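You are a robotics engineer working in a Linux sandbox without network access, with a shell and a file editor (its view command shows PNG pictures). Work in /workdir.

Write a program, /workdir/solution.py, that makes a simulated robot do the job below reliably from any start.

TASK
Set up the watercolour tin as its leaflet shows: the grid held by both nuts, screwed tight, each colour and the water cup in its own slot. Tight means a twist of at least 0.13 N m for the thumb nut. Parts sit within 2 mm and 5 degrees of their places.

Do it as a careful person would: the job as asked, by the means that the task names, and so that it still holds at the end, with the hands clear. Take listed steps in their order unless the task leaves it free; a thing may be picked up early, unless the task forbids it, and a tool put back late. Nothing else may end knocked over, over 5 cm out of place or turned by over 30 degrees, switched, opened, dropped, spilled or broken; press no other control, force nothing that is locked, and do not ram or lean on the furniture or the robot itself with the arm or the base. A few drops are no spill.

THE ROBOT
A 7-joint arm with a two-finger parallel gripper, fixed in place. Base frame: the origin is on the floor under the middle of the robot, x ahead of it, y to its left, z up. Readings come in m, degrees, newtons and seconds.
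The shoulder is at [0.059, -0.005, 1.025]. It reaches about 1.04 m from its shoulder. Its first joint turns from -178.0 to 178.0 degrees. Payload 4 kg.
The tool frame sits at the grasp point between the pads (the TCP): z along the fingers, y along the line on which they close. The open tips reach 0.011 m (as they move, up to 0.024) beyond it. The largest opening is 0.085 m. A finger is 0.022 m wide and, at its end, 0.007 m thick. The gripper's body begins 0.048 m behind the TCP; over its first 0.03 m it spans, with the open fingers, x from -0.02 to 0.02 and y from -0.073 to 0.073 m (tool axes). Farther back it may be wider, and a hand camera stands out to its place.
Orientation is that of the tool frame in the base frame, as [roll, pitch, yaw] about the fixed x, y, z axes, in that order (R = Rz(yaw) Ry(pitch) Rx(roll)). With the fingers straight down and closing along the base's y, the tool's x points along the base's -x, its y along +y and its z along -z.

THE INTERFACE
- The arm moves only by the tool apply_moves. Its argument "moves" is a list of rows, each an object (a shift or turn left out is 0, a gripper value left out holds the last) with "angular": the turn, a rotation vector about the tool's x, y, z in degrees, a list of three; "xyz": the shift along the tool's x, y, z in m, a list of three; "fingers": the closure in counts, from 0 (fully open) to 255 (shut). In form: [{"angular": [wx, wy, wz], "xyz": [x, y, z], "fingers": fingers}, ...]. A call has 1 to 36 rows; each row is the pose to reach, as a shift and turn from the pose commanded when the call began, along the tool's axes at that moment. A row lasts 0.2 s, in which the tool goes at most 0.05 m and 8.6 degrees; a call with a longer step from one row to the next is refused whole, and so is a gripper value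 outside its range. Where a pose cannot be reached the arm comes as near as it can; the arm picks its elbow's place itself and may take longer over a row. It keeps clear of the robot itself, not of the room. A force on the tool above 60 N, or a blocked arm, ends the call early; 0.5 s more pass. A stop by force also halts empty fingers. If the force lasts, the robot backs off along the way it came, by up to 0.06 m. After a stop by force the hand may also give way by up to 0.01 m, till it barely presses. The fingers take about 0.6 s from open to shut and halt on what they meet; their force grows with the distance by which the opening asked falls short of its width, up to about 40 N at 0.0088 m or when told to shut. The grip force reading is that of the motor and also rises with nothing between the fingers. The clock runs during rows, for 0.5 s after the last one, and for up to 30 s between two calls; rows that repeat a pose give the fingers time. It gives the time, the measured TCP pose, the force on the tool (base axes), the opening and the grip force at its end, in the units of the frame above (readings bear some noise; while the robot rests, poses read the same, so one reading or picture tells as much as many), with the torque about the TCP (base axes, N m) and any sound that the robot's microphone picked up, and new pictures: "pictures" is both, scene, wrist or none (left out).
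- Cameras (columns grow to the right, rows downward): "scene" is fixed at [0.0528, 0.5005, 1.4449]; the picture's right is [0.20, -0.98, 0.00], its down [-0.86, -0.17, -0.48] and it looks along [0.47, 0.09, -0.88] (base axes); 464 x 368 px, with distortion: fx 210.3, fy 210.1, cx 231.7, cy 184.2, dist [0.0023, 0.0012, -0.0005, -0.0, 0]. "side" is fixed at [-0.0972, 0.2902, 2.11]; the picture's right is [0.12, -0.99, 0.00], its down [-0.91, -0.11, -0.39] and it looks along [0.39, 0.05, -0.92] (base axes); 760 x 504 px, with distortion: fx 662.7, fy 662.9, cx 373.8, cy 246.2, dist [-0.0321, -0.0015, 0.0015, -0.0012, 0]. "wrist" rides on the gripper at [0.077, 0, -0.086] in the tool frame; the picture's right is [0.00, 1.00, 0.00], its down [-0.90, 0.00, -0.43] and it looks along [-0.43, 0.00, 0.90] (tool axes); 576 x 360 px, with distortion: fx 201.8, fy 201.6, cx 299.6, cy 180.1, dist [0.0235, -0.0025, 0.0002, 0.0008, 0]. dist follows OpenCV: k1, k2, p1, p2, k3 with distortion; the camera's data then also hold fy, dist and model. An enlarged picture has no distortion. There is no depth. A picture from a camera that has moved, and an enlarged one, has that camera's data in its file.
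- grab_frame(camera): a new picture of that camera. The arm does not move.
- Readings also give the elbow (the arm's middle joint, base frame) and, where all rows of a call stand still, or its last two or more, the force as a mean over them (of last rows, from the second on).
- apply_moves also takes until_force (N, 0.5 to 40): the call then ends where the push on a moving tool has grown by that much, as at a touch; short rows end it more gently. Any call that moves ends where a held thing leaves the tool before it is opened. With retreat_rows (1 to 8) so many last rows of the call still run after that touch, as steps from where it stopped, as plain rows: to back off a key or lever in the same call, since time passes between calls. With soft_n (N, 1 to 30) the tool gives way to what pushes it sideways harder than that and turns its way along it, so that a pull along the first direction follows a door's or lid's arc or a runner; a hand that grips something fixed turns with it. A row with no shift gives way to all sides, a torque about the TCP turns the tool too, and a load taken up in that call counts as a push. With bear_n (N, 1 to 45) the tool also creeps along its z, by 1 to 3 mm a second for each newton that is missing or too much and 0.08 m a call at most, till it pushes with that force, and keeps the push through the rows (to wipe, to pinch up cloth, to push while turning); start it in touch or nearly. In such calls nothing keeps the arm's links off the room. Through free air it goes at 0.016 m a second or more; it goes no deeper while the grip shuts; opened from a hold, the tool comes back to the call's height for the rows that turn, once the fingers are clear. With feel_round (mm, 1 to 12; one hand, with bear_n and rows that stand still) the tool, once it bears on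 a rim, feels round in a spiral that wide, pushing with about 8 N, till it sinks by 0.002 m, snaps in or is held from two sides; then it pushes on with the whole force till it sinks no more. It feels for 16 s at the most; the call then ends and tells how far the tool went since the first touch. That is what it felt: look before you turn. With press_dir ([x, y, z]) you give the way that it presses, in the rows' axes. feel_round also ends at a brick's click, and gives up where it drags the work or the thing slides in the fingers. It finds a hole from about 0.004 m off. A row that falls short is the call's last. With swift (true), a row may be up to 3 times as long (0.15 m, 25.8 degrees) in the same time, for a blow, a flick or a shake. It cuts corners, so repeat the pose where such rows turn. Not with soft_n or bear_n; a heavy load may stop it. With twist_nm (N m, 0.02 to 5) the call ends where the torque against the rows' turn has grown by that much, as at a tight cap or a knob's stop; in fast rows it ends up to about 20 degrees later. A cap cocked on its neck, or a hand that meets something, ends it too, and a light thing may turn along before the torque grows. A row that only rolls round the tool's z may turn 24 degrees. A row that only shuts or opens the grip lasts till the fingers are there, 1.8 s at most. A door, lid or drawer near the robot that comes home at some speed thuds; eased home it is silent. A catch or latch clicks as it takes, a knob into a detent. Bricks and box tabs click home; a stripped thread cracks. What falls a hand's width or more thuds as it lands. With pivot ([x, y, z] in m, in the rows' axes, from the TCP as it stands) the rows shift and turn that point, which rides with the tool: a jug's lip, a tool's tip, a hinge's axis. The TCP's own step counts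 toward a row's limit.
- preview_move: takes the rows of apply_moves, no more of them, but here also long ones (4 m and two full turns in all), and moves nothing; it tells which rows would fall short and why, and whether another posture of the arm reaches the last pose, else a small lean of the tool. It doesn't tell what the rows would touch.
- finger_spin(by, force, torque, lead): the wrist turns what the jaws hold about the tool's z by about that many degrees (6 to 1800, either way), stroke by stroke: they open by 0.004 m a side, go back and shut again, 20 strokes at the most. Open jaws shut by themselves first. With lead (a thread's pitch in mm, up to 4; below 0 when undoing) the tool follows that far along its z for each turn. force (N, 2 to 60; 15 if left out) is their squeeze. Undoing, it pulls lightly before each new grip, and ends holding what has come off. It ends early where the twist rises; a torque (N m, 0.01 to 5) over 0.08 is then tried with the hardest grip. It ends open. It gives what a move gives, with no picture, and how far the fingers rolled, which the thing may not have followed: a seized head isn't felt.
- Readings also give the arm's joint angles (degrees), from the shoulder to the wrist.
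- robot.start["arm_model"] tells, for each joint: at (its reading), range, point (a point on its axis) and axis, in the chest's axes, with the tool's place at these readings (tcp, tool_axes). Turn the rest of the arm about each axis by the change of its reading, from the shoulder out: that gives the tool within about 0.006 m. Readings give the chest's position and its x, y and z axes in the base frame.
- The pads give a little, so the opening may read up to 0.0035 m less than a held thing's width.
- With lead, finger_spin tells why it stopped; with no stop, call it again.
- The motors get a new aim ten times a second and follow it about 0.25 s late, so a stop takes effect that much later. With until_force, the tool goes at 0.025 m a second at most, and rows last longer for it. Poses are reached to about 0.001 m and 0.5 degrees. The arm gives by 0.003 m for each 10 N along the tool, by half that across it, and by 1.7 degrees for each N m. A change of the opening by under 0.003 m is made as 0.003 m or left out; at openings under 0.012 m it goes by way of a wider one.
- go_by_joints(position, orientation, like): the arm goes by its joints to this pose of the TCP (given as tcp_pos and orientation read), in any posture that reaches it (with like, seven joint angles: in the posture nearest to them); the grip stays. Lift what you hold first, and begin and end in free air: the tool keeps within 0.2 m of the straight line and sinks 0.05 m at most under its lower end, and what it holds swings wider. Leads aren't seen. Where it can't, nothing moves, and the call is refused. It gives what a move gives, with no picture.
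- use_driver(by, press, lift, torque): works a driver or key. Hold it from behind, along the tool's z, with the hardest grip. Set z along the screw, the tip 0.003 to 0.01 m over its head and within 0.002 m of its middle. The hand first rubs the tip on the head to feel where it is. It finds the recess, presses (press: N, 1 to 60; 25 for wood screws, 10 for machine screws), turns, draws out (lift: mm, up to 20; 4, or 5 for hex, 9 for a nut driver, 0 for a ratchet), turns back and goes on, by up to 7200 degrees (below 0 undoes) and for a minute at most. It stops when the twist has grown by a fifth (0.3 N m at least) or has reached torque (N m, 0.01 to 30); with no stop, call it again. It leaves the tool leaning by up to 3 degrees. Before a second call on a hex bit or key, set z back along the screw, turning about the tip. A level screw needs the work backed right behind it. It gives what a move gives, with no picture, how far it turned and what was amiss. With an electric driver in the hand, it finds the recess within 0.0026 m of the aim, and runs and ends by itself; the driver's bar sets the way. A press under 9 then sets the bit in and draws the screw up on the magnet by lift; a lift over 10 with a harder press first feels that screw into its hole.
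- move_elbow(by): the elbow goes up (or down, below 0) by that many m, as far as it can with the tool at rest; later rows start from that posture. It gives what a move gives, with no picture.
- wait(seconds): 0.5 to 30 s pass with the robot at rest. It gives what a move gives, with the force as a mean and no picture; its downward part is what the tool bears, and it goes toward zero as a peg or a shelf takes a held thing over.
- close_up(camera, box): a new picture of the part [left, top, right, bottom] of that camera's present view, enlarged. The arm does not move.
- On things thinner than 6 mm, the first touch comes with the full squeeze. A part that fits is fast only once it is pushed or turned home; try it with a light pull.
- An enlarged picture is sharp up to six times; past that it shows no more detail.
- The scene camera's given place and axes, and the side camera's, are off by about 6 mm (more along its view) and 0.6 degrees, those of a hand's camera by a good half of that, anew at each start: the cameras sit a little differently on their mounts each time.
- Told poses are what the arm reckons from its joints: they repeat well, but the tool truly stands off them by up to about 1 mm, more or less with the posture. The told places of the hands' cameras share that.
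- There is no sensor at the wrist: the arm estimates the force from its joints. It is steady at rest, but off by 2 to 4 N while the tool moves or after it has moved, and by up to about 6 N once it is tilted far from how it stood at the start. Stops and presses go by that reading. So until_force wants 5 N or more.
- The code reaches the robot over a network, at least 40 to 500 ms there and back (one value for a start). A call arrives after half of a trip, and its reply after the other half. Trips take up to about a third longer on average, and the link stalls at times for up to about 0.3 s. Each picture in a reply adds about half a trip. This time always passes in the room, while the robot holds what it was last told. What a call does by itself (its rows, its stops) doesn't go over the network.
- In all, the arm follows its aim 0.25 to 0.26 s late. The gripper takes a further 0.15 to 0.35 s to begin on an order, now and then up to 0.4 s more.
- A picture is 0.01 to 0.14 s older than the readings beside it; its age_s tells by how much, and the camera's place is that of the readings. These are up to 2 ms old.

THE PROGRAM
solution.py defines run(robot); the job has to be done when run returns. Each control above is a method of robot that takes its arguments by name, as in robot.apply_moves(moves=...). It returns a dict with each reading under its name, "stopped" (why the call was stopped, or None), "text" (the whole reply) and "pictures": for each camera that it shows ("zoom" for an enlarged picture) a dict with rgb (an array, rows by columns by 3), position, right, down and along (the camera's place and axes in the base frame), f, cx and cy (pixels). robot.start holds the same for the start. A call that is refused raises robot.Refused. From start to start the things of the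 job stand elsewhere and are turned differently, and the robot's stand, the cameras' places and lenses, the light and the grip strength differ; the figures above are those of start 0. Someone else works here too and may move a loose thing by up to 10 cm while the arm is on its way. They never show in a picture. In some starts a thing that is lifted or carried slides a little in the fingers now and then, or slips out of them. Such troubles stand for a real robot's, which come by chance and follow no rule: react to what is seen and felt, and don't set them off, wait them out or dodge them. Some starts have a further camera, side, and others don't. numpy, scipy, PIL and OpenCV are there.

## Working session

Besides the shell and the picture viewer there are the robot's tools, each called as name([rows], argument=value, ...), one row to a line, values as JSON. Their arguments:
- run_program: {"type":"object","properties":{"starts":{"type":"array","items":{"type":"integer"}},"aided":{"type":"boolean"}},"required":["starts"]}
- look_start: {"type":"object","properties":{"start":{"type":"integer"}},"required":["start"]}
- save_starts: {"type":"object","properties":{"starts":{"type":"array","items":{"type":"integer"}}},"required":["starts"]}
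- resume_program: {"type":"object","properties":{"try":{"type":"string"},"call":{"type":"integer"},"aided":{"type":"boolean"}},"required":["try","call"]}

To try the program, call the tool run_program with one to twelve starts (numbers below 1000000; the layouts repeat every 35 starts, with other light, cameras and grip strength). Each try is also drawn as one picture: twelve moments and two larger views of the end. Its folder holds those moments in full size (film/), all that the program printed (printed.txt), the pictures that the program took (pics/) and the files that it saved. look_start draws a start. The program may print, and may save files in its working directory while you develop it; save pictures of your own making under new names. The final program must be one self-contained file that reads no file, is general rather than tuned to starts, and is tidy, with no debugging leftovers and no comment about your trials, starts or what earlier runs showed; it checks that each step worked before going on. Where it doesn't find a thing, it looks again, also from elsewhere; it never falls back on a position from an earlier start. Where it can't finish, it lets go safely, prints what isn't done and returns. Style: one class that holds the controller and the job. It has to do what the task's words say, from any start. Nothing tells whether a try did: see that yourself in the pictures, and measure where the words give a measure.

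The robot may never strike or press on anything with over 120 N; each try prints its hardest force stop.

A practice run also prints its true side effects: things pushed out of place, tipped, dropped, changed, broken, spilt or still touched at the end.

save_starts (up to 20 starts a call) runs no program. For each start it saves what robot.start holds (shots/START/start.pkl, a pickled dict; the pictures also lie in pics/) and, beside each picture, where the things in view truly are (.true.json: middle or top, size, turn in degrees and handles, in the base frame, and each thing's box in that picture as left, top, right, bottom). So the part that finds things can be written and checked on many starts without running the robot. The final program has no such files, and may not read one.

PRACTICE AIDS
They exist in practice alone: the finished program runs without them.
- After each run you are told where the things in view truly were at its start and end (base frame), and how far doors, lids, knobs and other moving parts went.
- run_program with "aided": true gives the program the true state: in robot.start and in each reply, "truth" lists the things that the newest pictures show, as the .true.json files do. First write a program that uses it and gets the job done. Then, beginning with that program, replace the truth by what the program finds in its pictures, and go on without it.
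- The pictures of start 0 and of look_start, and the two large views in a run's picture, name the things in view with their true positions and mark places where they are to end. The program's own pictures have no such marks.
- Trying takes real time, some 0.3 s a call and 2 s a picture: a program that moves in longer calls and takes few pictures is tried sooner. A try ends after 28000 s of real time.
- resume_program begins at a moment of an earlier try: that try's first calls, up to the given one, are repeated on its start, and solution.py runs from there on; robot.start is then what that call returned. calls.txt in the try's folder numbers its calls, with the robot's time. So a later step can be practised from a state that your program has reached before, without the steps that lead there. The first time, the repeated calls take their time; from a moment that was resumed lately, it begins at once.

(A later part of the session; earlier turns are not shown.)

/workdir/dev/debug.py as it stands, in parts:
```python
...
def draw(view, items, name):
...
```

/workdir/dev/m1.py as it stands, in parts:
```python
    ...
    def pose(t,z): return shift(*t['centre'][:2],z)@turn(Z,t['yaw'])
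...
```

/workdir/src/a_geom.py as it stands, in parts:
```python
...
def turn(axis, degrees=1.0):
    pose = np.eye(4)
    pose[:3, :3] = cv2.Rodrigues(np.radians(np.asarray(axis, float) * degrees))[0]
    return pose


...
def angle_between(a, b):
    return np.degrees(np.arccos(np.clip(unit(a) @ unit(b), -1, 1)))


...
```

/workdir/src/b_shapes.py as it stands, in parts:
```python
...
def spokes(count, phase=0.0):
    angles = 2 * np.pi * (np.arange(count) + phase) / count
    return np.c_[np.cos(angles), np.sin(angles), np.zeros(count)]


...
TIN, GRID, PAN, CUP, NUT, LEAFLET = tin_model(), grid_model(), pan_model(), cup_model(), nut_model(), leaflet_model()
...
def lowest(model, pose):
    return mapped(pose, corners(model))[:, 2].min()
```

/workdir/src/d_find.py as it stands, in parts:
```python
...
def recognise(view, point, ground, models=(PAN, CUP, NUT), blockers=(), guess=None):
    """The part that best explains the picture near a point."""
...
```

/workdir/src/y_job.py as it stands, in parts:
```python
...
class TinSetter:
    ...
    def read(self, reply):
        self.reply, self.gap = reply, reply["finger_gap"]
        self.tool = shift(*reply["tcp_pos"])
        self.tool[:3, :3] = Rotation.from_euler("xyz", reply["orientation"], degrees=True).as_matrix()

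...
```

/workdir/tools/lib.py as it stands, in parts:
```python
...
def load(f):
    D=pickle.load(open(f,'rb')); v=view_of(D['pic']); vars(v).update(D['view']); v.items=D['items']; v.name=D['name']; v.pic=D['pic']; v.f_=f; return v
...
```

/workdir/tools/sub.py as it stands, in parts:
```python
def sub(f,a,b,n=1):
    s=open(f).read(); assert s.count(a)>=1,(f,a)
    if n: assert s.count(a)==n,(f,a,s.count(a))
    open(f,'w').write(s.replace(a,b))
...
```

```bash
cd /workdir && cat src/b_shapes.py src/c_fit.py
```

```text
# ---------------------------------------------------------------- edge models
# A model is a table with a row per edge point: place, normals of the two faces that meet there, kind, tone.
# Tone tells whether the thing is lighter (1) or darker (-1) than what lies behind it, 0 if that varies.

CONVEX, CONCAVE, OUTLINE = 0, 1, 2


def edge_rows(points, first, second, kind, tone):
    points = np.asarray(points, float)
    columns = [points, first, second, [kind], [tone]]
    return np.hstack([np.broadcast_to(c, (len(points), np.shape(c)[-1])) for c in columns])


def rectangle_edges(centre, size, count, face=Z, wall=1, kind=CONVEX, tone=0):
    """A level rectangle where a face meets walls that look outward (wall 1) or inward (-1)."""
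    rows = []
    for (out, along), sign in itertools.product(((0, 1), (1, 0)), (1, -1)):
        extent = max(0.42 * size[along], size[along] / 2 - 0.005)
        steps = np.linspace(-extent, extent, count[along])[:, None] * np.eye(3)[along]
        normal = sign * np.eye(3)[out]
        rows.append(edge_rows(np.add(centre, normal * size[out] / 2 + steps), face, wall * normal, kind, tone))
    return np.vstack(rows)


def box_edges(centre, size, count, kind=CONVEX, tone=0):
    rows = [rectangle_edges(centre + s * Z * size[2] / 2, size, count, s * Z, 1, kind, tone) for s in (1, -1)]
    for a, b in itertools.product((1, -1), repeat=2):
        steps = np.linspace(-0.38, 0.38, count[2])[:, None] * size[2] * Z
        rows.append(edge_rows(centre + steps + (a * size[0] / 2, b * size[1] / 2, 0), a * X, b * Y, kind, tone))
    return np.vstack(rows)


def spokes(count, phase=0.0):
    angles = 2 * np.pi * (np.arange(count) + phase) / count
    return np.c_[np.cos(angles), np.sin(angles), np.zeros(count)]


def circle_edges(centre, diameter, count, face=Z, wall=1, kind=CONVEX, tone=0):
    return edge_rows(centre + spokes(count) * diameter / 2, face, wall * spokes(count), kind, tone)


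def barrel_edges(centre, diameter, heights, tone=0):
    return np.vstack([edge_rows(centre + spokes(48) * diameter / 2 + h * Z, spokes(48, -0.5), spokes(48, 0.5),
                                OUTLINE, tone) for h in heights])


# ---------------------------------------------------------------- the kit
# Tin and grid: origin under their middle, x to the right and y away from the robot. Small parts: origin in the middle.

FLOOR, RIM, STUD_TOP, STUD_X = 0.004, 0.0142, 0.016, 0.108
PLATE, RIB_TOP, RIB_X = 0.006, 0.022, 0.0575
BOARD, BOARD_SIZES = 0.009, ((0.24, 0.27), (0.28, 0.2))
PAINTS = {"yellow pan": (0.82, 0.69, 0.14), "orange pan": (0.85, 0.46, 0.15), "red pan": (0.68, 0.18, 0.16),
          "pink pan": (0.87, 0.45, 0.60), "purple pan": (0.38, 0.23, 0.51), "blue pan": (0.24, 0.32, 0.65),
          "teal pan": (0.22, 0.56, 0.60), "green pan": (0.24, 0.48, 0.24), "brown pan": (0.40, 0.26, 0.18),
          "black pan": (0.15, 0.14, 0.14)}
SLOTS = {name: (0.034 * (k % 5 - 2), 0.035 if k < 5 else -0.035) for k, name in enumerate(PAINTS)}


def tin_model():
    outer, inner = (0.28, 0.15), (0.2742, 0.1442)
    edges = [rectangle_edges(RIM * Z, outer, (60, 32), Z, 1, OUTLINE, -1),
             rectangle_edges(0 * Z, outer, (60, 32), -Z, 1, OUTLINE, -1),
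             rectangle_edges(RIM * Z, inner, (60, 32), Z, -1, OUTLINE, -1),
             rectangle_edges(FLOOR * Z, inner, (60, 32), Z, -1, CONCAVE, 1)]
    for stud in (STUD_X * X, -STUD_X * X):
        edges += [circle_edges(stud + STUD_TOP * Z, 0.0059, 16, Z, 1, OUTLINE, -1),
                  barrel_edges(stud, 0.0059, np.linspace(0.007, 0.014, 4), -1)]
    return Rec(name="tin", edges=np.vstack(edges), solids=[], size=np.array([*outer, RIM]))


def grid_model():
    edges = [rectangle_edges(PLATE * Z, (0.25, 0.122), (40, 20), tone=1),
             rectangle_edges(PLATE * Z, (0.0512, 0.0232), (10, 5), wall=-1, tone=1)]
    edges += [rectangle_edges((x, y, PLATE), (0.0232, 0.0372), (5, 8), wall=-1, tone=1) for x, y in SLOTS.values()]
    edges += [circle_edges((s * STUD_X, 0, PLATE), 0.007, 12, wall=-1, tone=1) for s in (1, -1)]
    ribs = [block(shift(s * RIB_X, 0, RIB_TOP / 2), (0.034, 0.004, RIB_TOP)) for s in (1, -1)]
    return Rec(name="grid", edges=np.vstack(edges), solids=ribs, size=np.array([0.25, 0.122, PLATE]))


def pan_model():
    body, centre = np.array([0.022, 0.0361, 0.0147]), -0.00115 * Z
    shell = box_edges(centre, body, (6, 10, 4), tone=1)
    paint = box_edges(0.007 * Z, (0.0192, 0.0334, 0.0016), (6, 10, 1), OUTLINE, -1)
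    return Rec(name="pan", edges=np.vstack([shell, paint]), solids=[block(shift(*centre), body - 2e-4)],
               size=np.array([0.022, 0.036, 0.017]), tip_depth=0.0, outline=box_edges(centre, body, (4, 6, 3), tone=1))


def cup_model():
    size = np.array([0.05, 0.022, 0.028])
    edges = [box_edges(0 * Z, size, (12, 6, 6), tone=1),
             rectangle_edges(0.014 * Z, (0.0443, 0.0163), (12, 6), wall=-1, tone=1)]
    return Rec(name="cup", edges=np.vstack(edges), solids=[block(shift(), size - 2e-4)],
               size=size, tip_depth=-0.005, outline=box_edges(0 * Z, size, (7, 4, 4), tone=1))


def nut_model():
    rims = [circle_edges(s * 0.007 * Z, 0.0218, 32, s * Z) for s in (1, -1)]
    bores = [circle_edges(s * 0.007 * Z, 0.0071, 14, s * Z, -1) for s in (1, -1)]
    edges = np.vstack(rims + bores + [barrel_edges(0 * Z, 0.0218, np.linspace(-0.0045, 0.0045, 5))])
    return Rec(name="nut", edges=edges, solids=[block(shift(), (0.015, 0.015, 0.0136))],
               size=np.array([0.022, 0.022, 0.014]), tip_depth=0.0035, outline=np.vstack(rims)[::2])


def leaflet_model():
    """The printed face of the tent card and its two sides; origin in the middle of the face's foot."""
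    face = rectangle_edges(0.14 * Y, (0.42, 0.28), (40, 30), tone=1)
    lean = turn(X, 70)
    face[:, :9] = np.hstack([mapped(lean, face[:, k:k + 3]) for k in (0, 3, 6)])
    front = lean @ shift(0, 0.14, -0.02)
    return Rec(name="leaflet", edges=face, solids=[], sides=(front, shift(y=0.193) @ turn(Z, 180) @ front))


TIN, GRID, PAN, CUP, NUT, LEAFLET = tin_model(), grid_model(), pan_model(), cup_model(), nut_model(), leaflet_model()

# The leaflet's steps after the grid, in their order, with each part's place in the grid's axes.
PLACES = {"left nut": Rec(model=NUT, pose=shift(-STUD_X, 0, PLATE + 0.007)),
          "right nut": Rec(model=NUT, pose=shift(STUD_X, 0, PLATE + 0.007)),
          **{name: Rec(model=PAN, pose=shift(x, y, PAN.size[2] / 2)) for name, (x, y) in SLOTS.items()},
          "water cup": Rec(model=CUP, pose=shift(z=CUP.size[2] / 2))}


def body_of(model, pose, margin=0.0):
    """A thing as a block."""
    return block(pose @ shift(z=model.size[2] / 2 * (model is GRID or model is TIN)), model.size + margin)


def ribs_of(grid, margin=0.0):
    return [block(grid @ rib.pose, 2 * rib.half + margin) for rib in GRID.solids]


def corners(model):
    if model is NUT:
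        return np.vstack([spokes(16) * 0.011 + s * 0.007 * Z for s in (1, -1)])
    return np.array(list(itertools.product((-0.5, 0.5), repeat=3))) * model.size


def lowest(model, pose):
    return mapped(pose, corners(model))[:, 2].min()


# ---------------------------------------------------------------- fitting models to pictures

def pixels(view, points):
    """Where points given in the camera's axes show in the picture."""
    return points[..., :2] / np.maximum(points[..., 2:], 1e-3) * view.f + view.centre


def in_picture(view, uv, margin=2):
    size = np.array(view.rgb.shape[1::-1])
    return np.all((uv >= margin) & (uv <= size - 1 - margin), axis=-1)


def sampled(image, uv):
    return cv2.remap(image, uv.astype(np.float32), None, cv2.INTER_LINEAR, borderMode=cv2.BORDER_REPLICATE)


def visible_edges(view, model, pose, blockers=()):
    """The model's edge points that a view shows: body points, pixels, picture normals and contrast signs."""
    rows, eye = model.edges, mapped(inverse(pose), view.pose[:3, 3])
    sight = unit(eye - rows[:, :3])
    first, second = (sight * rows[:, 3:6]).sum(1), (sight * rows[:, 6:9]).sum(1)
    both, one = (first > 0) & (second > 0), (first > 0) != (second > 0)
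    keep = np.choose(rows[:, 9].astype(int), [both | one, both, one])
    for solid in model.solids:
        keep &= ~hidden_by(solid, eye, rows[:, :3])
    for solid in blockers:
        keep &= ~hidden_by(solid, view.pose[:3, 3], mapped(pose, rows[:, :3]))
    to_camera = inverse(view.pose) @ pose
    local = mapped(to_camera, rows[:, :3])
    uv = pixels(view, local)
    keep &= in_picture(view, uv) & (local[:, 2] > 0.02)
    rows, uv, both, first = rows[keep], uv[keep], both[keep], first[keep]
    points, n1, n2, tone = rows[:, :3], rows[:, 3:6], rows[:, 6:9], rows[:, 10]
    along = unit(pixels(view, mapped(to_camera, points + 1e-3 * unit(np.cross(n1, n2)))) - uv)
    normal = along[:, ::-1] * (1, -1)
    inward = np.where(both[:, None], (n1 - n2) * np.where(rows[:, 9:10] == CONCAVE, -1, 1), -n1 - n2)
    normal *= np.sign(((pixels(view, mapped(to_camera, points + 1e-4 * inward)) - uv) * normal).sum(1))[:, None]
    up1, up2 = n1 @ pose[2, :3], n2 @ pose[2, :3]
    crease = np.where((np.abs(up1 - up2) > 0.5) & (tone != 0), np.sign(up1 - up2), 0)
    outline = np.where((tone > 0) & (np.where(first > 0, up1, up2) < 0.7), 0, tone)
    return points, uv, normal, np.where(both, crease, outline)


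def nearest_edges(view, uv, normal, sign, reach):
    """Offset along the normal (pixels) and strength (0 to 1) of the best picture edge within reach."""
    if not len(uv):
        return np.zeros(0), np.zeros(0)
    step = max(0.5, reach / 14)
    offsets = step * np.arange(-np.ceil(reach / step) - 2, np.ceil(reach / step) + 3)
    line = uv[:, None] + offsets[None, :, None] * normal[:, None]
    across = normal[:, None, ::-1] * (1, -1)
    profile = sum(sampled(view.levels, line + k * across) for k in (-1.5, 0, 1.5)) / 3
    slope = (profile[:, 2:] - profile[:, :-2]) / min(2 * step, 2.5) / (profile.mean((1, 2), keepdims=True) + 25)
    response = np.where(sign[:, None] != 0, sign[:, None] * slope[..., 3], np.linalg.norm(slope[..., :3], axis=2) / 1.5)
    left, middle, right = response[:, :-2], response[:, 1:-1], response[:, 2:]
    offsets = offsets[2:-2]
    strength = np.where((middle >= left) & (middle > right) & (middle > 0), middle / (np.abs(middle) + 0.03), 0)
    best = np.argmax(strength * np.exp(-0.5 * (offsets / reach) ** 2), axis=1)
    left, middle, right, strength = (a[np.arange(len(uv)), best] for a in (left, middle, right, strength))
    return offsets[best] + step * np.clip(0.5 * (right - left) / (2 * middle - left - right + 1e-9), -1, 1), strength


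def adjust(scene, spread, reaches, start=0.0):
    """Least-squares values for which the edges of scene(values) lie on the edges in its pictures.

    scene gives a list of (view, model, pose, blockers); spread is how far each value may be from zero;
    reaches are the distances (mm) within which edges are sought, round by round."""
    spread = np.asarray(spread, float)
    values = np.zeros(len(spread)) + start
    for reach in reaches:
        pairs = []
        for view, model, pose, blockers in scene(values):
            points, uv, normal, sign = visible_edges(view, model, pose, blockers)
            span = max(1.5, reach * pixels_per_mm(view, pose[:3, 3]))
            offset, strength = nearest_edges(view, uv, normal, sign, span)
            pairs.append((points, uv + offset[:, None] * normal, normal, strength, np.full(len(uv), span / 3)))

        def residuals(at):
            return np.concatenate([((pixels(view, mapped(inverse(view.pose) @ pose, p[0])) - p[1]) * p[2]).sum(1)
                                   for (view, _, pose, _), p in zip(scene(at), pairs)])

        strength, scale = (np.concatenate([p[k] for p in pairs]) for k in (3, 4))
        error = residuals(values)
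        slopes = np.stack([(residuals(values + 0.01 * e) - error) / 0.01 for e in np.eye(len(values))], axis=1)
        change = np.zeros(len(values))
        for _ in range(4):
            weight = (strength / scale) ** 2 / (1 + ((error + slopes @ change) / scale) ** 2) ** 2
            change = -np.linalg.solve(slopes.T @ (weight[:, None] * slopes) + np.diag(spread ** -2),
                                      slopes.T @ (weight * error) + values / spread ** 2)
        values = values + change
    return values


def pixels_per_mm(view, point):
    return view.f / max(mapped(inverse(view.pose), point)[2], 0.05) / 1000


def agreement(view, model, pose, blockers=()):
    """How well the picture bears out the model's edges at a pose (0 to 1). Edges that overlap there count once."""
    _, uv, normal, sign = visible_edges(view, model, pose, blockers)
    scale = pixels_per_mm(view, pose[:3, 3])
    span = max(1.3, 0.5 * scale)
    offset, strength = nearest_edges(view, uv, normal, sign, span)
    weight = 1 / np.exp(-np.sum((uv[:, None] - uv) ** 2, axis=2) / (2.5 * scale) ** 2).sum(1)
    return weight @ (np.clip(2 * strength - 0.3, 0, 1) * np.exp(-(offset / span) ** 2)) / max(weight.sum(), 8)


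FREE = (8, 8, 8, 15, 15, 15)
LEVEL = (8, 8, 8, 0.01, 0.01, 8)
ON_TABLE = (8, 8, 0.3, 0.01, 0.01, 8)


def refined(view, model, pose, reaches, blockers=(), spread=FREE):
    values = adjust(lambda v: [(view, model, nudged(pose, v), blockers)], spread, reaches)
    return nudged(pose, values)


def view_of(picture):
    """A picture without distortion, with its camera's pose and the levels (colours, whiteness) that show edges."""
    rgb, centre = np.ascontiguousarray(picture["rgb"]), np.array([picture["cx"], picture["cy"]])
    if "dist" in picture:
        lens = np.array([[picture["f"], 0, centre[0]], [0, picture["fy"], centre[1]], [0, 0, 1]])
        ideal = np.array([[picture["f"], 0, centre[0]], [0, picture["f"], centre[1]], [0, 0, 1]])
        rgb = cv2.undistort(rgb, lens, np.asarray(picture["dist"], float), None, ideal)
    pose = shift(*picture["position"])
    pose[:3, :3] = Rotation.from_matrix(np.c_[picture["right"], picture["down"], picture["along"]]).as_matrix()
    smooth = cv2.GaussianBlur(rgb.astype(np.float32), (0, 0), 0.7)
    return Rec(rgb=smooth, levels=np.dstack([smooth, smooth.min(2)]), f=picture["f"], centre=centre, pose=pose, hand=[])
```

```bash
cd /workdir && cat src/d_find.py src/f_grip.py
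```

```text
# ---------------------------------------------------------------- recognising small parts

def shown_at(view, points):
    return pixels(view, mapped(inverse(view.pose), points))


def ground_point(view, uv, height):
    """Where the rays through pixels meet a level plane."""
    flat = (np.asarray(uv, float) - view.centre) / view.f
    ray = np.concatenate([flat, np.ones_like(flat[..., :1])], axis=-1) @ view.pose[:3, :3].T
    return view.pose[:3, 3] + ray * (height - view.pose[2, 3]) / np.minimum(ray[..., 2:], -0.05)


def resting_turns(model):
    """Orientations in which a part may lie: on any face, flat or propped on an edge."""
    props = [turn(axis, angle) for axis in spokes(8) for angle in (15, 30)]
    if model is NUT:
        return np.array([np.eye(4)] + [turn(axis, angle) for axis in spokes(20) for angle in (18, 36, 55, 72, 90)])
    faces = [np.eye(4)] + props + [p @ face for face in (turn(X, 90), turn(Y, 90)) for p in [np.eye(4)] + props[::4]]
    return np.array([turn(Z, yaw) @ face for yaw in range(0, 180, 10) for face in faces])


def edge_maps(view, point):
    """Blurred edge strength around a point for eight directions, at 0.75 mm a pixel, as a small view."""
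    zoom = 1 / (0.75 * pixels_per_mm(view, point))
    corner = shown_at(view, point) * zoom - 80
    source = cv2.GaussianBlur(view.rgb, (0, 0), 0.5 / zoom) if zoom < 0.8 else view.rgb
    patch = cv2.warpAffine(source, np.c_[zoom * np.eye(2), -corner], (160, 160), borderMode=cv2.BORDER_REPLICATE)
    level = cv2.blur(patch.mean(2), (9, 9)) + 25
    gx, gy = (cv2.Scharr(patch, -1, *order) / 16 for order in ((1, 0), (0, 1)))
    maps = np.array([np.linalg.norm(gx * c + gy * s, axis=2) / level for c, s, _ in spokes(16)[:8]])
    maps = np.maximum(maps - np.roll(maps, 4, axis=0), 0)
    maps = [cv2.GaussianBlur(cv2.dilate(m / (m + 0.15), np.ones((2, 2))), (0, 0), 0.9) for m in maps]
    return Rec(maps=np.array(maps), f=view.f * zoom, centre=view.centre * zoom - corner)


def rough_poses(view, model, point, ground, count=10):
    """The likeliest poses of a part that shows near point and rests at about the height ground."""
    small, turns, rows = edge_maps(view, point), resting_turns(model), model.outline
    heights = ground - (turns[:, 2, :3] @ corners(model).T).min(1)
    centres = np.array([ground_point(view, shown_at(view, point), h) for h in heights])
    to_camera = view.pose[:3, :3].T @ turns[:, :3, :3]
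    points, n1, n2 = (np.einsum("hij,nj->hni", to_camera, rows[:, k:k + 3]) for k in (0, 3, 6))
    points += mapped(inverse(view.pose), centres)[:, None]
    facing = [np.clip(-(unit(points) * n).sum(2) * 5, 0, 1) for n in (n1, n2)]
    weight = np.maximum(*facing) - 0.4 * np.minimum(*facing)
    uv = pixels(small, points)
    along = pixels(small, points + 1e-3 * np.cross(n1, n2)) - uv
    weight *= np.linalg.norm(along, axis=2)
    bins = np.rint(np.arctan2(along[..., 0], -along[..., 1]) * 8 / np.pi).astype(int) % 8
    cells = np.clip(np.rint(uv).astype(int), 18, 141)
    offsets = np.array(list(itertools.product(range(-18, 19, 2), repeat=2)))
    index = (bins * 160 + cells[..., 1]) * 160 + cells[..., 0]
    flat, steps = small.maps.ravel(), offsets[:, 1] * 160 + offsets[:, 0]
    scores = np.array([w @ flat[i[:, None] + steps] / w.sum() for w, i in zip(weight, index)])
    poses = []
    for k in np.argsort(-scores.max(1))[:count]:
        moved = shown_at(view, centres[k]) + offsets[scores[k].argmax()] * view.f / small.f
        poses.append(placed(turns[k], ground_point(view, moved, heights[k])))
    return poses


def face_colours(view, pose, points, normals, blockers=()):
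    """Colours of the surface points that the view shows."""
    points, normals = mapped(pose, points), np.broadcast_to(normals, np.shape(points)) @ pose[:3, :3].T
    uv = shown_at(view, points)
    keep = in_picture(view, uv) & ((unit(view.pose[:3, 3] - points) * normals).sum(1) > 0.15)
    for solid in blockers:
        keep &= ~hidden_by(solid, view.pose[:3, 3], points)
    return sampled(view.rgb, uv[keep][None])[0] if keep.any() else np.zeros((0, 3))


def face_points(size, axis, sign):
    points = np.array(list(itertools.product((-0.33, -0.11, 0.11, 0.33), repeat=2)))
    return np.insert(points, axis, sign * 0.5, axis=1) * size


def saturation(rgb):
    return 1 - rgb.min(-1) / (rgb.max(-1) + 1e-6)


def face_border(size, axis, sign):
    """Points just inside the border of a box's face."""
    border = rectangle_edges(0 * Z, np.delete(size, axis) - 0.0014, (4, 4))[:, :2]
    return np.insert(border, axis, sign * size[axis] / 2, axis=1)


def yellow_share(rgb, white, least):
    good = (saturation(rgb / white) > least) & (rgb[:, 0] > 0.85 * rgb[:, 1]) & (rgb[:, 1] > 0.45 * rgb[:, 0])
    return good.sum() / max(len(good), 1)


def looks_like_brass(view, pose, blockers):
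    """Share of a nut's visible surface that has its colour; less if that colour goes on round it, as on cloth."""
    ring = spokes(16)
    points = np.vstack([ring * 0.011, ring * 0.007 + 0.007 * Z, ring * 0.007 - 0.007 * Z])
    own = face_colours(view, pose, points, np.vstack([ring, ring * 0 + Z, ring * 0 - Z]), blockers)
    around = face_colours(view, shift(*pose[:3, 3]), spokes(32) * 0.022, Z)
    return yellow_share(own, view.white, 0.45) * np.clip(1.45 - 3 * yellow_share(around, view.white, 0.56), 0, 1)


def looks_like_plastic(view, model, pose, blockers):
    """How well a pan's or the cup's faces look as they should: plain white but for the top, and bright from above."""
    shares, weights, bright = [1.0], [0.01], 1.0
    pose, size = pose @ model.solids[0].pose, 2 * model.solids[0].half
    dimmest = min(0.52 * view.white.min(), 1.25 * np.percentile(view.levels[::8, ::8, 3], 75))
    for axis, sign in itertools.product(range(3), (1, -1)):
        normal = sign * np.eye(3)[axis]
        rgb = face_colours(view, pose, face_points(size, axis, sign), normal, blockers)
        border = face_colours(view, pose, face_border(size, axis, sign), normal, blockers).min(1)
        if len(rgb) and len(border):
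            plain = np.mean((saturation(rgb / view.white) < 0.36) & (rgb.min(1) > 0.72 * np.percentile(border, 70))
                            & (rgb.max(1) > 40))
            shares.append(plain if (axis, sign) != (2, 1) else 1 - plain * (0.6 if model is PAN else 0.2))
            weights.append(len(rgb) * unit(view.pose[:3, 3] - pose[:3, 3]) @ pose[:3, :3] @ normal)
            if sign * pose[2, axis] == np.abs(pose[2, :3]).max():
                bright = np.clip((np.median(border) / dimmest - 0.7) / 0.3, 0, 1)
    return bright * np.average(shares, weights=weights)


def judged(view, model, pose, blockers=()):
    """A sighting of a part, with a score from 0 to 1."""
    looks = looks_like_brass(view, pose, blockers) if model is NUT else looks_like_plastic(view, model, pose, blockers)
    score = agreement(view, model, pose, blockers) * (0.25 + 0.75 * looks)
    return Rec(model=model, pose=pose, score=score, paint=paint_of(view, pose, blockers) if model is PAN else None)


def polished(view, model, pose, blockers=()):
    """The best fit from a rough pose, which may have the part the wrong way up."""
    shell = Rec(edges=model.outline, solids=[])
    pose = refined(view, shell, pose, (2, 1.5, 1), blockers, (5, 5, 3, 12, 12, 12))
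    flipped = pose @ turn(X, 180) @ shift(z=0.0023 if model is PAN else 0)
    return max((judged(view, model, refined(view, model, p, (1, 0.7, 0.5), blockers, (5, 5, 3, 10, 10, 10)), blockers)
                for p in ((pose,) if model is NUT else (pose, flipped))), key=lambda s: s.score)


def recognise(view, point, ground, models=(PAN, CUP, NUT), blockers=(), guess=None):
    """The part that best explains the picture near a point."""
    sightings = [polished(view, model, pose, blockers)
                 for model in models for pose in rough_poses(view, model, point, ground) + [guess] if pose is not None]
    for sighting in sightings:
        sighting.score *= 1 - np.clip((abs(lowest(sighting.model, sighting.pose) - ground) - 0.012) / 0.03, 0, 1)
    best = max(sightings, key=lambda s: s.score)
    if best.model is NUT and best.pose[:3, 2] @ (Z if guess is None else guess[:3, 2]) < 0:
        best.pose = best.pose @ turn(X, 180)
    return best


def paint_of(view, pose, blockers=()):
    """Colour of a pan's paint against white, and how far (0 to 1) this view of it can be trusted."""
    rgb = face_colours(view, pose, face_points((0.019, 0.033, 0.016), 2, 1), Z, blockers)
    trust = 1.0 if pose[2, 2] > 0.7 else 0.5
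    if not len(rgb):
        rim, shell = rectangle_edges(0.0071 * Z, (0.0192, 0.0334), (5, 8)), PAN.solids[0]
        rgb = face_colours(view, pose, rim[:, :3], rim[:, 6:9], [*blockers, block(pose @ shell.pose, 2 * shell.half)])
        trust = 0.2
    if len(rgb) < 3:
        return Rec(rgb=np.ones(3), trust=0.0)
    return Rec(rgb=np.median(rgb, axis=0) / view.white, trust=trust)


def paint_mismatch(paint, name):
    """How unlike its name some paint is. Gloss adds white and shade dims it, so mainly its hue counts."""
    seen, known = (np.subtract(rgb, np.mean(rgb)) for rgb in (paint.rgb, PAINTS[name]))
    gains = np.geomspace(0.15, 1.6, 30)
    errors = np.sum((seen - gains[:, None] * known) ** 2, axis=1) / (0.02 + 0.12 * np.linalg.norm(seen)) ** 2
    return paint.trust * np.log1p(np.min(errors + (np.log(gains) * paint.trust ** 2 / 0.25) ** 2))


def sureness(view, point):
    """The inverse variance of a point's place: a picture tells it well across the line of sight, poorly along it."""
    ray = point - view.pose[:3, 3]
    along = np.outer(unit(ray), unit(ray))
    return (np.eye(3) - along) / 0.0005 ** 2 + along / (0.025 * np.linalg.norm(ray)) ** 2


def triangulate(sighting, earlier):
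    """Move a sighting to the place that also agrees with an earlier one, unless the part has moved since."""
    both = [(s.pose[:3, 3], s.sureness) for s in (sighting, earlier)]
    total = sighting.sureness + earlier.sureness
    point = np.linalg.solve(total, sum(weight @ place for place, weight in both))
    if sum((place - point) @ weight @ (place - point) for place, weight in both) < 25:
        sighting.pose, sighting.sureness = placed(sighting.pose, point), total


def rested(view, part, supports):
    """A part's pose, slid along the line of sight till it rests on something."""
    ray = part.pose[:3, 3] - view.pose[:3, 3]
    points = corners(NUT) if part.model is NUT else surface_points(body_of(part.model, np.eye(4)), 0.006)

    def misfit(share):
        gap = clearance(points, [shift(*share * ray) @ part.pose], supports)
        return (share / 0.012) ** 2 + 4 * np.log1p((gap / 0.001) ** 2)

    return shift(*min(np.linspace(-0.04, 0.04, 41), key=misfit) * ray) @ part.pose


def settled(model, pose, ground):
    """The pose that a part let go on level ground falls into."""
    axes = np.vstack([pose[:3, :3].T, -pose[:3, :3].T])
    if model is NUT:
        axes = np.vstack([axes[[2, 5]], unit(Z - axes[2] * axes[2, 2])])
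    pose = placed(aligning(axes[axes[:, 2].argmax()], Z) @ pose, pose[:3, 3])
    return shift(z=ground - lowest(model, pose)) @ pose


# ---------------------------------------------------------------- ways to grip a small part

STAND_OFF = 0.055
NUDGES = ((0, 0), (0, 0), (0, 0.0006), (0, -0.0006), (0.0006, 0), (-0.0006, 0))


def tool_axes(closing, fingers, point):
    pose = shift(*point)
    pose[:3, :3] = np.c_[np.cross(closing, fingers), closing, fingers]
    return pose


def closing_lines(part):
    """Lines along which a part can be pinched: direction, width, and whether it can be fitted from that grip."""
    x, y, z = part.pose[:3, :3].T
    if part.model is NUT:
        level = unit(np.cross(z, Z + 1e-4 * X))
        around = [mapped(turn(z, angle), level) for angle in range(0, 180, 15)]
        lines = [(line, 0.022, True) for line in around] + [(z, 0.014, False)]
    else:
        lines = [(line, width, width == 0.022) for line, width in zip((x, y, z), part.model.size)]
    return [(sign * line, width, square) for line, width, square in lines for sign in (1, -1) if abs(line[2]) < 0.65]


def release_pitch(hold):
    """The tool pitch that sets a held part down most nearly upright, the quarter turns then lacking, and the tilt."""
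    if abs(hold[1, 2]) > 0.7:
        side = hold[:3, 0] if abs(hold[2, 0]) > abs(hold[2, 1]) else hold[:3, 1]
        choices = [(1, heading((-s * side[2], s * side[0]))) for s in (1, -1)]
    else:
        top = heading((-hold[2, 2], hold[0, 2]))
        choices = [(abs(k), wrapped(top + 90 * k)) for k in (0, 1, -1, 2)]
    options = [(np.clip(want, CAMERA_DOWN, CAMERA_UP), lacking, abs(want - np.clip(want, CAMERA_DOWN, CAMERA_UP)))
               for lacking, want in choices]
    return min(options, key=lambda option: option[1] + 10 * (option[2] > 24) + option[2] / 100)


def grips_for(part):
    """All grips worth a thought, each with a cost. A final one takes the part straight to its place."""
    centre, top, pitches, grips = part.pose[:3, 3], part.pose[:3, 2], range(CAMERA_DOWN, CAMERA_UP + 1, 10), []
    for line, width, square in closing_lines(part):
        if square and top[2] > 0.87:
            tool = tool_axes(line, -top, centre) @ shift(z=part.model.tip_depth - tip_reach(width))
            grips.append(Rec(tool=tool, width=width, final=True, cost=0.0))
        for pitch, twist, depth in itertools.product(pitches, (0, 15, -15), (0.004, 0.0, -0.003, -0.007)):
            if twist and (part.model is NUT or abs(pitch) < 20):
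                continue
            tool = tool_axes(line, unit(line * line[2] - Z), centre) @ turn(Y, pitch)
            tool = tool @ shift(z=depth - tip_reach(width))
            hold = inverse(tool) @ part.pose
            if np.abs(hold[2, :3] * part.model.size).max() / 2 + depth < 0.003:
                continue
            _, lacking, tilt = release_pitch(hold)
            cost = 100 + 100 * lacking + tilt + 0.3 * abs(pitch) + 2 * abs(twist) - 3000 * depth + 30 * abs(line[2])
            swung = shift(*centre) @ turn(Z, twist) @ shift(*-centre)
            grips.append(Rec(tool=swung @ tool, width=width, final=False, cost=cost + 30 * (abs(line @ top) > 0.7)))
    return grips


def rib_grips(grid):
    """Grips on either rib of the grid, best with the camera looking at the nearer stud hole."""
    grips = []
    for side, outward, pitch in itertools.product((1, -1), (1, -1), (0, 8, -8, 16, -16, 24, -24)):
        tip = shift(side * RIB_X, 0, PLATE + 0.003 + 0.011 * np.sin(np.radians(abs(pitch))))
        tool = grid @ tip @ pointing_down(90 - 90 * side * outward, pitch) @ shift(z=-tip_reach(0.004))
        grips.append(Rec(tool=tool, width=0.004, final=True, cost=abs(pitch) + 30 * (outward < 0)))
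    return grips


def squared(model, hold):
    """A thing's pose in the tool's axes once the pads have pushed it to the middle and square."""
    axes = np.vstack([hold[:3, :3].T, -hold[:3, :3].T])
    round_side = model is NUT and abs(hold[1, 2]) < 0.7
    across = unit(Y - hold[:3, 2] * hold[1, 2]) if round_side else axes[axes[:, 1].argmax()]
    return placed(aligning(across, Y) @ hold, hold[:3, 3] * (1, 0, 1))
```

```bash
cd /workdir && cat tools/lib.py | head -40; cat tools/sub.py; cat dev/m7.py; grep -n 'observe' runs/027_start14/log.txt | tail -24 | cut -c1-170
```

```text
import sys, glob, pickle, os
for _f in sorted(glob.glob('/workdir/src/[a-y]_*.py')): exec(compile(open(_f).read(),_f,'exec'))
sys.path.insert(0,'/workdir/tools'); from mont import montage
def draw(view,items,scale=1):
    im=cv2.resize(np.clip(view.rgb,0,255).astype('u1')[...,::-1].copy(),None,fx=scale,fy=scale,interpolation=cv2.INTER_CUBIC)
    for model,pose,bl in items:
        p,uv,n,s=visible_edges(view,model,pose,bl)
        for (u,v),sg in zip(uv,s): cv2.circle(im,(int(((u+.5)*scale-.5)*16),int(((v+.5)*scale-.5)*16)),20,[(255,0,255),(0,0,255),(0,255,0)][int(sg)],-1,cv2.LINE_AA,4)
    return im
def tool_of(l):
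    T=shift(*l['p']); T[:3,:3]=l['R']; return T
def thing(tr,name,k=0): return [t for t in tr if t['name']==name][k]
np.set_printoptions(precision=2,suppress=True,linewidth=200)
TRUTH=pickle.load(open('/workdir/view/truth.pkl','rb'))
def load(f):
    D=pickle.load(open(f,'rb')); v=view_of(D['pic']); vars(v).update(D['view']); v.items=D['items']; v.name=D['name']; v.pic=D['pic']; v.f_=f; return v
def views(d,name): return [load(f[:f.rindex('/')+5]+'.pkl') for f in sorted(glob.glob(f'{d}/v???_{name}.jpg'))]
def layout(d): return int(d.split('start')[1].split('/')[0])%35
def sub(f,a,b,n=1):
    s=open(f).read(); assert s.count(a)>=1,(f,a)
    if n: assert s.count(a)==n,(f,a,s.count(a))
    open(f,'w').write(s.replace(a,b))
J='/workdir/src/y_job.py'
class D2(Dev):
    def __init__(s, robot):
        super().__init__(robot)
        s.rng = np.random.default_rng(int(abs(robot.start['pictures']['wrist']['rgb'].astype(int).sum()) % 100000))
        names = list(PAINTS)
        s.drops = {str(s.rng.choice(['left nut', 'right nut'])), names[s.rng.integers(0, 4)], names[s.rng.integers(4, 7)], names[s.rng.integers(7, 10)], 'water cup'}
    def aim(s, name, height):
        if name in s.drops:
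            s.drops.remove(name)
            d = s.rng.uniform(-1, 1, 2) * (0.04, 0.03) * s.rng.choice([0.3, 1])
            s.move(s.grid @ shift(*d) @ inverse(s.grid) @ s.tool)
            s.held = None; s.set_gap(s.gap + 0.01)
            s.note('DROP', name, d)
            raise Trouble('forced drop')
        return super().aim(name, height)
def run(robot):
    import io, contextlib
    j = D2(Spy(robot)); buf = io.StringIO()
    with contextlib.redirect_stdout(buf): j.work()
    print('\n'.join(l for l in buf.getvalue().split('\n') if 'forced' not in l))
1296:1745 3302s observe pan score 0.51 tilt 161 moved [16.38  5.74 -2.14] low 747.3 [1. 1. 1.] v1240
1297:1747 3305s observe pan score 0.59 tilt 166 moved [ 2.96 -2.01  7.79] low 754.8 [1. 1. 1.] v1241
1298:1749 3308s observe pan score 0.47 tilt 160 moved [ 4.42 -7.17 -3.69] low 740.1 [1. 1. 1.] v1242
1299:1751 3312s observe pan score 0.49 tilt 94 moved [-4.15  7.46 -2.35] low 741.3 [0.81 0.81 0.82] v1243
1300:1753 3315s observe pan score 0.47 tilt 154 moved [16.69  0.5  -3.16] low 739.8 [1. 1. 1.] v1244
1301:1755 3318s observe pan score 0.48 tilt 166 moved [ 1.13  1.26 -2.32] low 745.7 [1. 1. 1.] v1245
1302:1757 3322s observe pan score 0.50 tilt 163 moved [ 4.86 13.62 -2.09] low 746.4 [1. 1. 1.] v1246
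1303:1759 3325s observe pan score 0.60 tilt 163 moved [ 8.36 11.92 -1.57] low 749.2 [1. 1. 1.] v1247
1304:1761 3328s observe cup score 0.52 tilt 147 moved [-5.34 15.85 -0.62] low 749.0  v1248
1305:1763 3331s observe cup score 0.47 tilt 79 moved [ -3.54   6.01 -11.64] low 742.2  v1249
1306:1765 3335s observe cup score 0.46 tilt 94 moved [ 8.14 -4.99 11.18] low 737.8  v1250
1307:1767 3338s observe cup score 0.49 tilt 151 moved [ 2.06 -5.52 12.08] low 743.8  v1251
1308:1769 3341s observe pan score 0.58 tilt 151 moved [ 2.4  17.94 -3.04] low 746.3 [1. 1. 1.] v1252
1309:1771 3344s observe pan score 0.57 tilt 168 moved [ 2.89 -1.57  5.66] low 752.9 [1. 1. 1.] v1253
1310:1773 3348s observe cup score 0.55 tilt 167 moved [ 8.94  1.12 -5.17] low 743.8  v1254
1311:1775 3351s observe cup score 0.42 tilt 155 moved [-10.22   3.98  -1.93] low 743.7  v1255
1312:1777 3354s observe nut score 0.86 tilt 1 moved [ 7.11 -7.55 -2.61] low 747.0  v1256
1313:1779 3357s observe nut score 0.90 tilt 1 moved [ 0.41 -0.61  1.69] low 748.8  v1257
1314:1781 3360s observe nut score 0.52 tilt 67 moved [ 0.36 -0.49  0.68] low 749.8  v1258
1315:1783 3363s observe nut score 0.45 tilt 126 moved [-1.65  1.74 -4.08] low 745.6  v1259
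1316:1785 3368s observe pan score 0.54 tilt 15 moved [ 2.41 -7.19  6.48] low 752.6 [0.35 0.21 0.47] v1260
1317:1787 3374s observe cup score 0.56 tilt 87 moved [ 3.06 11.21 -7.69] low 749.2  v1261
1318:1789 3382s observe cup score 0.55 tilt 74 moved [12.75  6.19  4.47] low 748.7  v1262
1319:1791 3390s observe cup score 0.47 tilt 148 moved [  3.28 -16.32   8.95] low 749.5  v1263
```

```bash
cd /workdir && grep -n 'observe\|!!!' runs/027_start38/log.txt | tail -24 | cut -c1-170; grep -n 'v335' runs/027_start38/log.txt | cut -c1-200; sed -n '/def distance_to/,/^def surface/p;/def clearance/,/^$/p' src/a_geom.py src/e_hand.py | head -40
```

```text
1250:1799 3246s observe cup score 0.32 tilt 107 moved [  4.83  14.23 -13.7 ] low 750.5  v1150
1251:1801 3249s observe cup score 0.32 tilt 14 moved [ 10.25 -13.37 -11.2 ] low 750.3  v1151
1252:1803 3251s observe pan score 0.58 tilt 3 moved [ -8.48  -3.25 -13.89] low 739.4 [0.38 0.64 0.37] v1152
1253:1805 3254s observe pan score 0.85 tilt 6 moved [ 2.22 -1.09  4.83] low 743.4 [0.29 0.55 0.27] v1153
1254:1807 3256s observe cup score 0.41 tilt 89 moved [  1.2   -1.56 -11.22] low 739.1  v1154
1255:1809 3259s observe cup score 0.39 tilt 147 moved [ 0.39 -0.2  -7.5 ] low 744.0  v1155
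1256:1811 3261s observe pan score 0.79 tilt 1 moved [ 3.79  3.25 -4.18] low 743.4 [0.31 0.41 0.71] v1156
1257:1813 3264s observe pan score 0.84 tilt 0 moved [ 0.12 -0.19  0.45] low 744.0 [0.28 0.37 0.7 ] v1157
1258:1815 3267s observe cup score 0.54 tilt 151 moved [-7.34 -6.52  8.56] low 750.8  v1158
1259:1817 3270s observe cup score 0.44 tilt 166 moved [ 0.15 18.97 -2.  ] low 752.4  v1159
1260:1819 3272s observe cup score 0.50 tilt 151 moved [ 2.2   1.05 13.09] low 751.2  v1160
1261:1821 3275s observe cup score 0.51 tilt 90 moved [ -3.1   -0.27 -13.06] low 737.4  v1161
1262:1823 3278s observe cup score 0.48 tilt 157 moved [ 9.41 -3.94  3.89] low 751.5  v1162
1263:1825 3280s observe cup score 0.54 tilt 97 moved [ 1.7  10.04 -7.54] low 748.5  v1163
1264:1827 3284s observe cup score 0.55 tilt 149 moved [ 8.1  -5.64  5.87] low 745.9  v1164
1265:1829 3287s observe cup score 0.55 tilt 93 moved [-5.5  10.72 -9.06] low 745.9  v1165
1266:1831 3290s observe cup score 0.47 tilt 94 moved [10.44 -4.68  5.41] low 750.1  v1166
1267:1833 3293s observe cup score 0.55 tilt 153 moved [-7.46 -5.55 12.31] low 752.0  v1167
1268:1835 3295s observe pan score 0.43 tilt 16 moved [-9.64 14.99 -7.06] low 740.3 [0.38 0.38 0.37] v1168
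1269:1837 3298s observe pan score 0.43 tilt 160 moved [  3.62 -14.55  -0.48] low 744.7 [1. 1. 1.] v1169
1270:1839 3301s observe cup score 0.56 tilt 167 moved [ -2.12 -14.72   3.42] low 747.2  v1170
1271:1841 3304s observe cup score 0.12 tilt 172 moved [  4.21 -13.42  -7.14] low 742.1  v1171
1272:1843 3308s observe cup score 0.30 tilt 151 moved [ 0.4   7.49 -0.79] low 755.4  v1172
1273:1843 3308s trouble !!! water cup the cup is not where it was | None
429:748 1750s sighting cup score 0.65 tilt 166 [374.3  480.98 773.55]  v335
def distance_to(solid, points):
    """Signed distance from points to a block."""
    excess = np.abs(mapped(solid.back, points)) - solid.half
    return np.linalg.norm(np.maximum(excess, 0), axis=-1) + np.minimum(excess.max(-1), 0)


def hidden_by(solid, eye, points):
    """Which of the points a block hides from the eye."""
    start = mapped(solid.back, eye)
    ray = mapped(solid.back, points) - start + 1e-12
    a, b = (-solid.half - start) / ray, (solid.half - start) / ray
    enter, leave = np.minimum(a, b).max(-1), np.maximum(a, b).min(-1)
    return (enter < leave) & (enter < 1) & (leave > 0)



# ---------------------------------------------------------------- the hand and its paths

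OPEN = 0.0852
UPPER_ARM, FOREARM, WRIST = 0.42, 0.314, 0.3095
CAMERA_DOWN, CAMERA_UP = -25, 55


def tip_reach(gap):
    """How far the fingertips reach beyond the TCP at an opening."""
    return 0.011 + np.sqrt(0.057 ** 2 - (gap / 2 - 0.0055) ** 2) - np.sqrt(0.057 ** 2 - 0.037 ** 2)


def gripper_blocks(gap, tool=np.eye(4)):
    blocks = [block(tool @ shift(z=-0.064), (0.04, 0.146, 0.032))]
    for side in (1, -1):
        tip = tool @ shift(0, side * gap / 2, tip_reach(gap))
        blocks += [block(tip @ shift(0, side * 0.0035, -0.019), (0.022, 0.007, 0.038)),
                   block(tip @ shift(0, side * 0.01, -0.023), (0.015, 0.007, 0.034)),
                   block(tip @ shift(0, side * 0.021, -0.027) @ turn(X, side * 33), (0.015, 0.007, 0.042)),
                   block(tip @ shift(0, side * 0.018, -0.055), (0.038, 0.042, 0.036))]
    return blocks


@functools.lru_cache(maxsize=None)
```

```bash
cd /workdir && cat > /tmp/t1.py <<'E'
exec(open('/workdir/tools/lib.py').read())
v=load('runs/027_start38/v335.pkl'); m,p,_=v.items[0]
ims=[]
for g in (0.75,0.754,0.758,0.762):
    for d in ((0,0,0),(0.008,0,0),(0,0.008,0),(-0.008,0,0)):
        s=recognise(v,p[:3,3]+d,g,(CUP,),v.hand)
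        print(g,d,round(s.score,2),round(angle_between(s.pose[:3,2],Z)),round(lowest(CUP,s.pose)*1e3,1),s.pose[:3,3]*1e3)
    ims.append(draw(v,[(CUP,s.pose,v.hand)]))
cv2.imwrite('view/m1.png',np.vstack([np.hstack(ims[:2]),np.hstack(ims[2:])]))
E
python3 /tmp/t1.py; sed -n '/def sighting/,/^$/p' dev/debug.py | head; grep -n 'v33[0-9]\|v34[0-9]' runs/027_start38/log.txt | cut -c1-140
```

```text
424:742 1743s sighting pan score 0.40 tilt 176 [292.22 918.06 751.18] [1. 1. 1.] v330
425:743 1743s sighting cup score 0.48 tilt 150 [246.16 966.45 765.75]  v331
426:745 1750s search 4 v332
427:746 1750s sighting pan score 0.62 tilt 97 [382.02 466.61 769.4 ] [0.94 0.93 0.88] v333
428:747 1750s sighting cup score 0.48 tilt 149 [334.03 512.93 766.13]  v334
429:748 1750s sighting cup score 0.65 tilt 166 [374.3  480.98 773.55]  v335
430:749 1750s sighting pan score 0.54 tilt 5 [323.93 479.32 758.56] [0.37 0.69 0.69] v336
431:750 1750s sighting pan score 0.56 tilt 177 [377.69 464.95 751.56] [1. 1. 1.] v337
432:751 1750s sighting pan score 0.65 tilt 3 [368.2  525.34 757.11] [1.   0.73 0.46] v338
433:752 1750s sighting cup score 0.70 tilt 164 [373.05 477.95 771.48]  v339
434:753 1750s sighting pan score 0.85 tilt 4 [369.65 527.15 755.6 ] [1.   0.69 0.43] v340
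435:754 1750s sighting pan score 0.62 tilt 1 [417.01 479.97 756.1 ] [1.   0.64 0.74] v341
436:755 1750s sighting pan score 0.83 tilt 2 [321.13 477.86 753.86] [0.36 0.69 0.69] v342
437:756 1750s sighting cup score 0.58 tilt 156 [369.81 483.28 772.44]  v343
438:757 1750s sighting pan score 0.61 tilt 15 [368.56 435.17 766.73] [0.48 0.35 0.27] v344
439:758 1750s sighting pan score 0.72 tilt 7 [441.85 454.55 752.14] [0.51 0.36 0.62] v345
440:759 1750s sighting pan score 0.45 tilt 87 [328.71 464.1  761.09] [0.32 0.6  0.6 ] v346
441:760 1750s sighting nut score 0.80 tilt 4 [445.46 403.16 758.38]  v347
442:761 1750s sighting pan score 0.87 tilt 1 [345.02 551.29 754.18] [1.   0.98 0.37] v348
443:762 1750s sighting pan score 0.51 tilt 92 [353.09 440.19 761.03] [0.27 0.47 0.25] v349Traceback (most recent call last):
  File "/tmp/t1.py", line 2, in <module>
    v=load('runs/027_start38/v335.pkl'); m,p,_=v.items[0]
                                         ^^^^^
ValueError: not enough values to unpack (expected 3, got 2)
```

```bash
cd /workdir && sed -i 's/m,p,_=v.items\[0\]/m,p=v.items[0]/' /tmp/t1.py && python3 /tmp/t1.py
```

```text
0.75 (0, 0, 0) 0.68 170 753.8 [373.95 477.07 772.1 ]
0.75 (0.008, 0, 0) 0.71 169 755.2 [373.64 481.83 773.74]
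0.75 (0, 0.008, 0) 0.72 166 751.3 [373.69 479.04 771.4 ]
0.75 (-0.008, 0, 0) 0.74 172 748.5 [371.82 482.61 766.04]
0.754 (0, 0, 0) 0.8 173 754.2 [372.01 480.21 771.4 ]
0.754 (0.008, 0, 0) 0.75 172 753.9 [372.31 480.08 771.38]
0.754 (0, 0.008, 0) 0.71 172 754.3 [373.07 479.14 771.51]
0.754 (-0.008, 0, 0) 0.78 172 747.7 [371.58 482.41 765.29]
0.758 (0, 0, 0) 0.74 172 754.1 [371.42 479.82 771.85]
0.758 (0.008, 0, 0) 0.79 172 754.2 [371.58 479.92 771.75]
0.758 (0, 0.008, 0) 0.79 172 754.1 [371.59 479.92 771.74]
0.758 (-0.008, 0, 0) 0.72 172 754.2 [373.33 479.38 771.72]
0.762 (0, 0, 0) 0.77 172 754.0 [371.66 479.85 771.81]
0.762 (0.008, 0, 0) 0.71 169 755.4 [373.55 481.78 773.87]
0.762 (0, 0.008, 0) 0.7 169 755.4 [373.56 481.79 773.9 ]
0.762 (-0.008, 0, 0) 0.72 171 754.6 [371.   479.62 772.66]
```

View /workdir/view/m1.png

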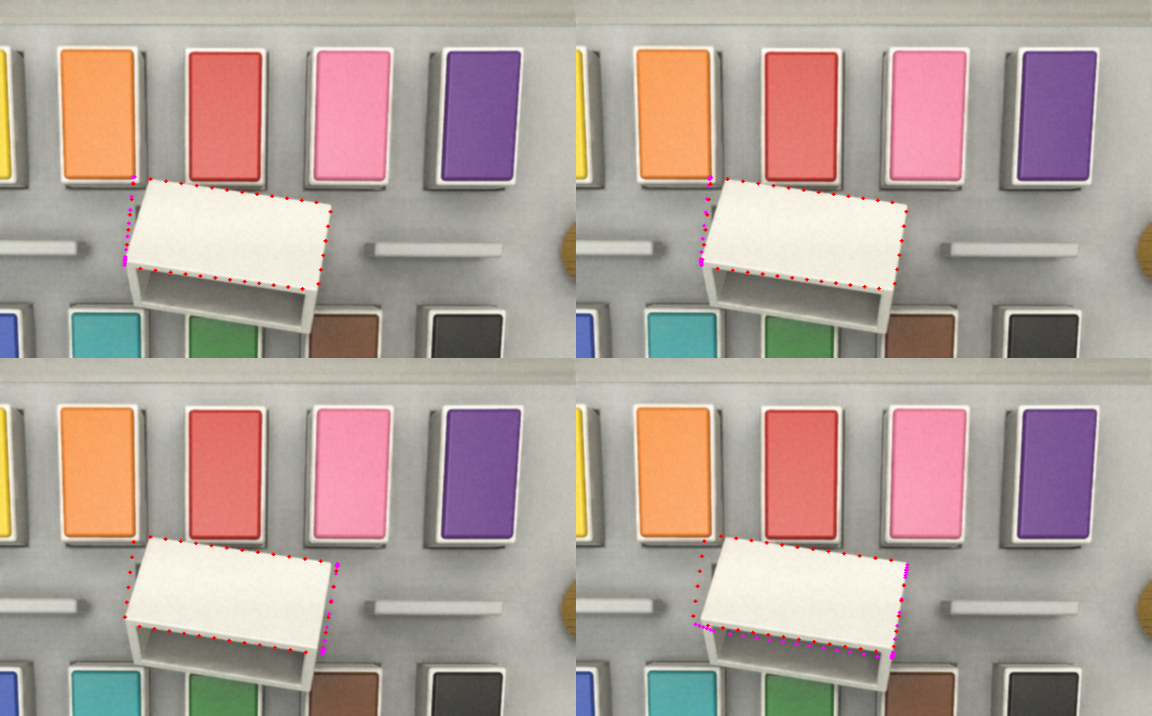

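```bash
cd /workdir && cat > /tmp/e1.py <<'E'
exec(open('/workdir/tools/sub.py').read())
D='/workdir/src/d_find.py'; G='/workdir/src/f_grip.py'
sub(D,"""    return np.array([turn(Z, yaw) @ face for yaw in range(0, 180, 10) for face in faces])""",
"""    faces += [turn(axis, 45) for axis in spokes(4)]
    return np.array([turn(Z, yaw) @ face for yaw in range(0, 180, 10) for face in faces])""")
E
python3 /tmp/e1.py && python3 /tmp/t1.py; sed -n '/^def clearance/,/^def in_reach/p' src/e_hand.py | head -60
```

```text
0.75 (0, 0, 0) 0.68 170 753.8 [373.95 477.07 772.1 ]
0.75 (0.008, 0, 0) 0.71 169 755.2 [373.64 481.83 773.74]
0.75 (0, 0.008, 0) 0.72 166 751.3 [373.69 479.04 771.4 ]
0.75 (-0.008, 0, 0) 0.74 172 748.5 [371.82 482.61 766.04]
0.754 (0, 0, 0) 0.8 173 754.2 [372.01 480.21 771.4 ]
0.754 (0.008, 0, 0) 0.75 172 753.9 [372.31 480.08 771.38]
0.754 (0, 0.008, 0) 0.71 172 754.3 [373.07 479.14 771.51]
0.754 (-0.008, 0, 0) 0.78 172 747.7 [371.58 482.41 765.29]
0.758 (0, 0, 0) 0.74 172 754.1 [371.42 479.82 771.85]
0.758 (0.008, 0, 0) 0.79 172 754.2 [371.58 479.92 771.75]
0.758 (0, 0.008, 0) 0.79 172 754.1 [371.59 479.92 771.74]
0.758 (-0.008, 0, 0) 0.72 172 754.2 [373.33 479.38 771.72]
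0.762 (0, 0, 0) 0.77 172 754.0 [371.66 479.85 771.81]
0.762 (0.008, 0, 0) 0.71 169 755.4 [373.55 481.78 773.87]
0.762 (0, 0.008, 0) 0.7 169 755.4 [373.56 481.79 773.9 ]
0.762 (-0.008, 0, 0) 0.72 171 754.6 [371.   479.62 772.66]
def clearance(points, poses, obstacles):
    """The least distance between obstacles and points that ride with the tool through some poses."""
    cloud = np.vstack([mapped(pose, points) for pose in poses])
    return min(distance_to(solid, cloud).min() for solid in obstacles)


def lean_and_roll(tool, shoulder):
    """A tool's lean from straight down (a rotation vector), and its camera's bearing from straight out."""
    lean = aligning(-Z, tool[:3, 2])
    return rotation_vector(lean), wrapped(heading(lean[:3, :3].T @ tool[:3, 0]) - heading(tool[:3, 3] - shoulder))


def to_wrist(tool, shoulder):
    return tool[:3, 3] - WRIST * tool[:3, 2] - shoulder


def slack(tool, shoulder):
    """How far the arm is from being folded up or stretched out."""
    span = np.linalg.norm(to_wrist(tool, shoulder))
    return min(span - 0.295, UPPER_ARM + FOREARM - 0.01 - span)


def in_reach(tool, shoulder):
```

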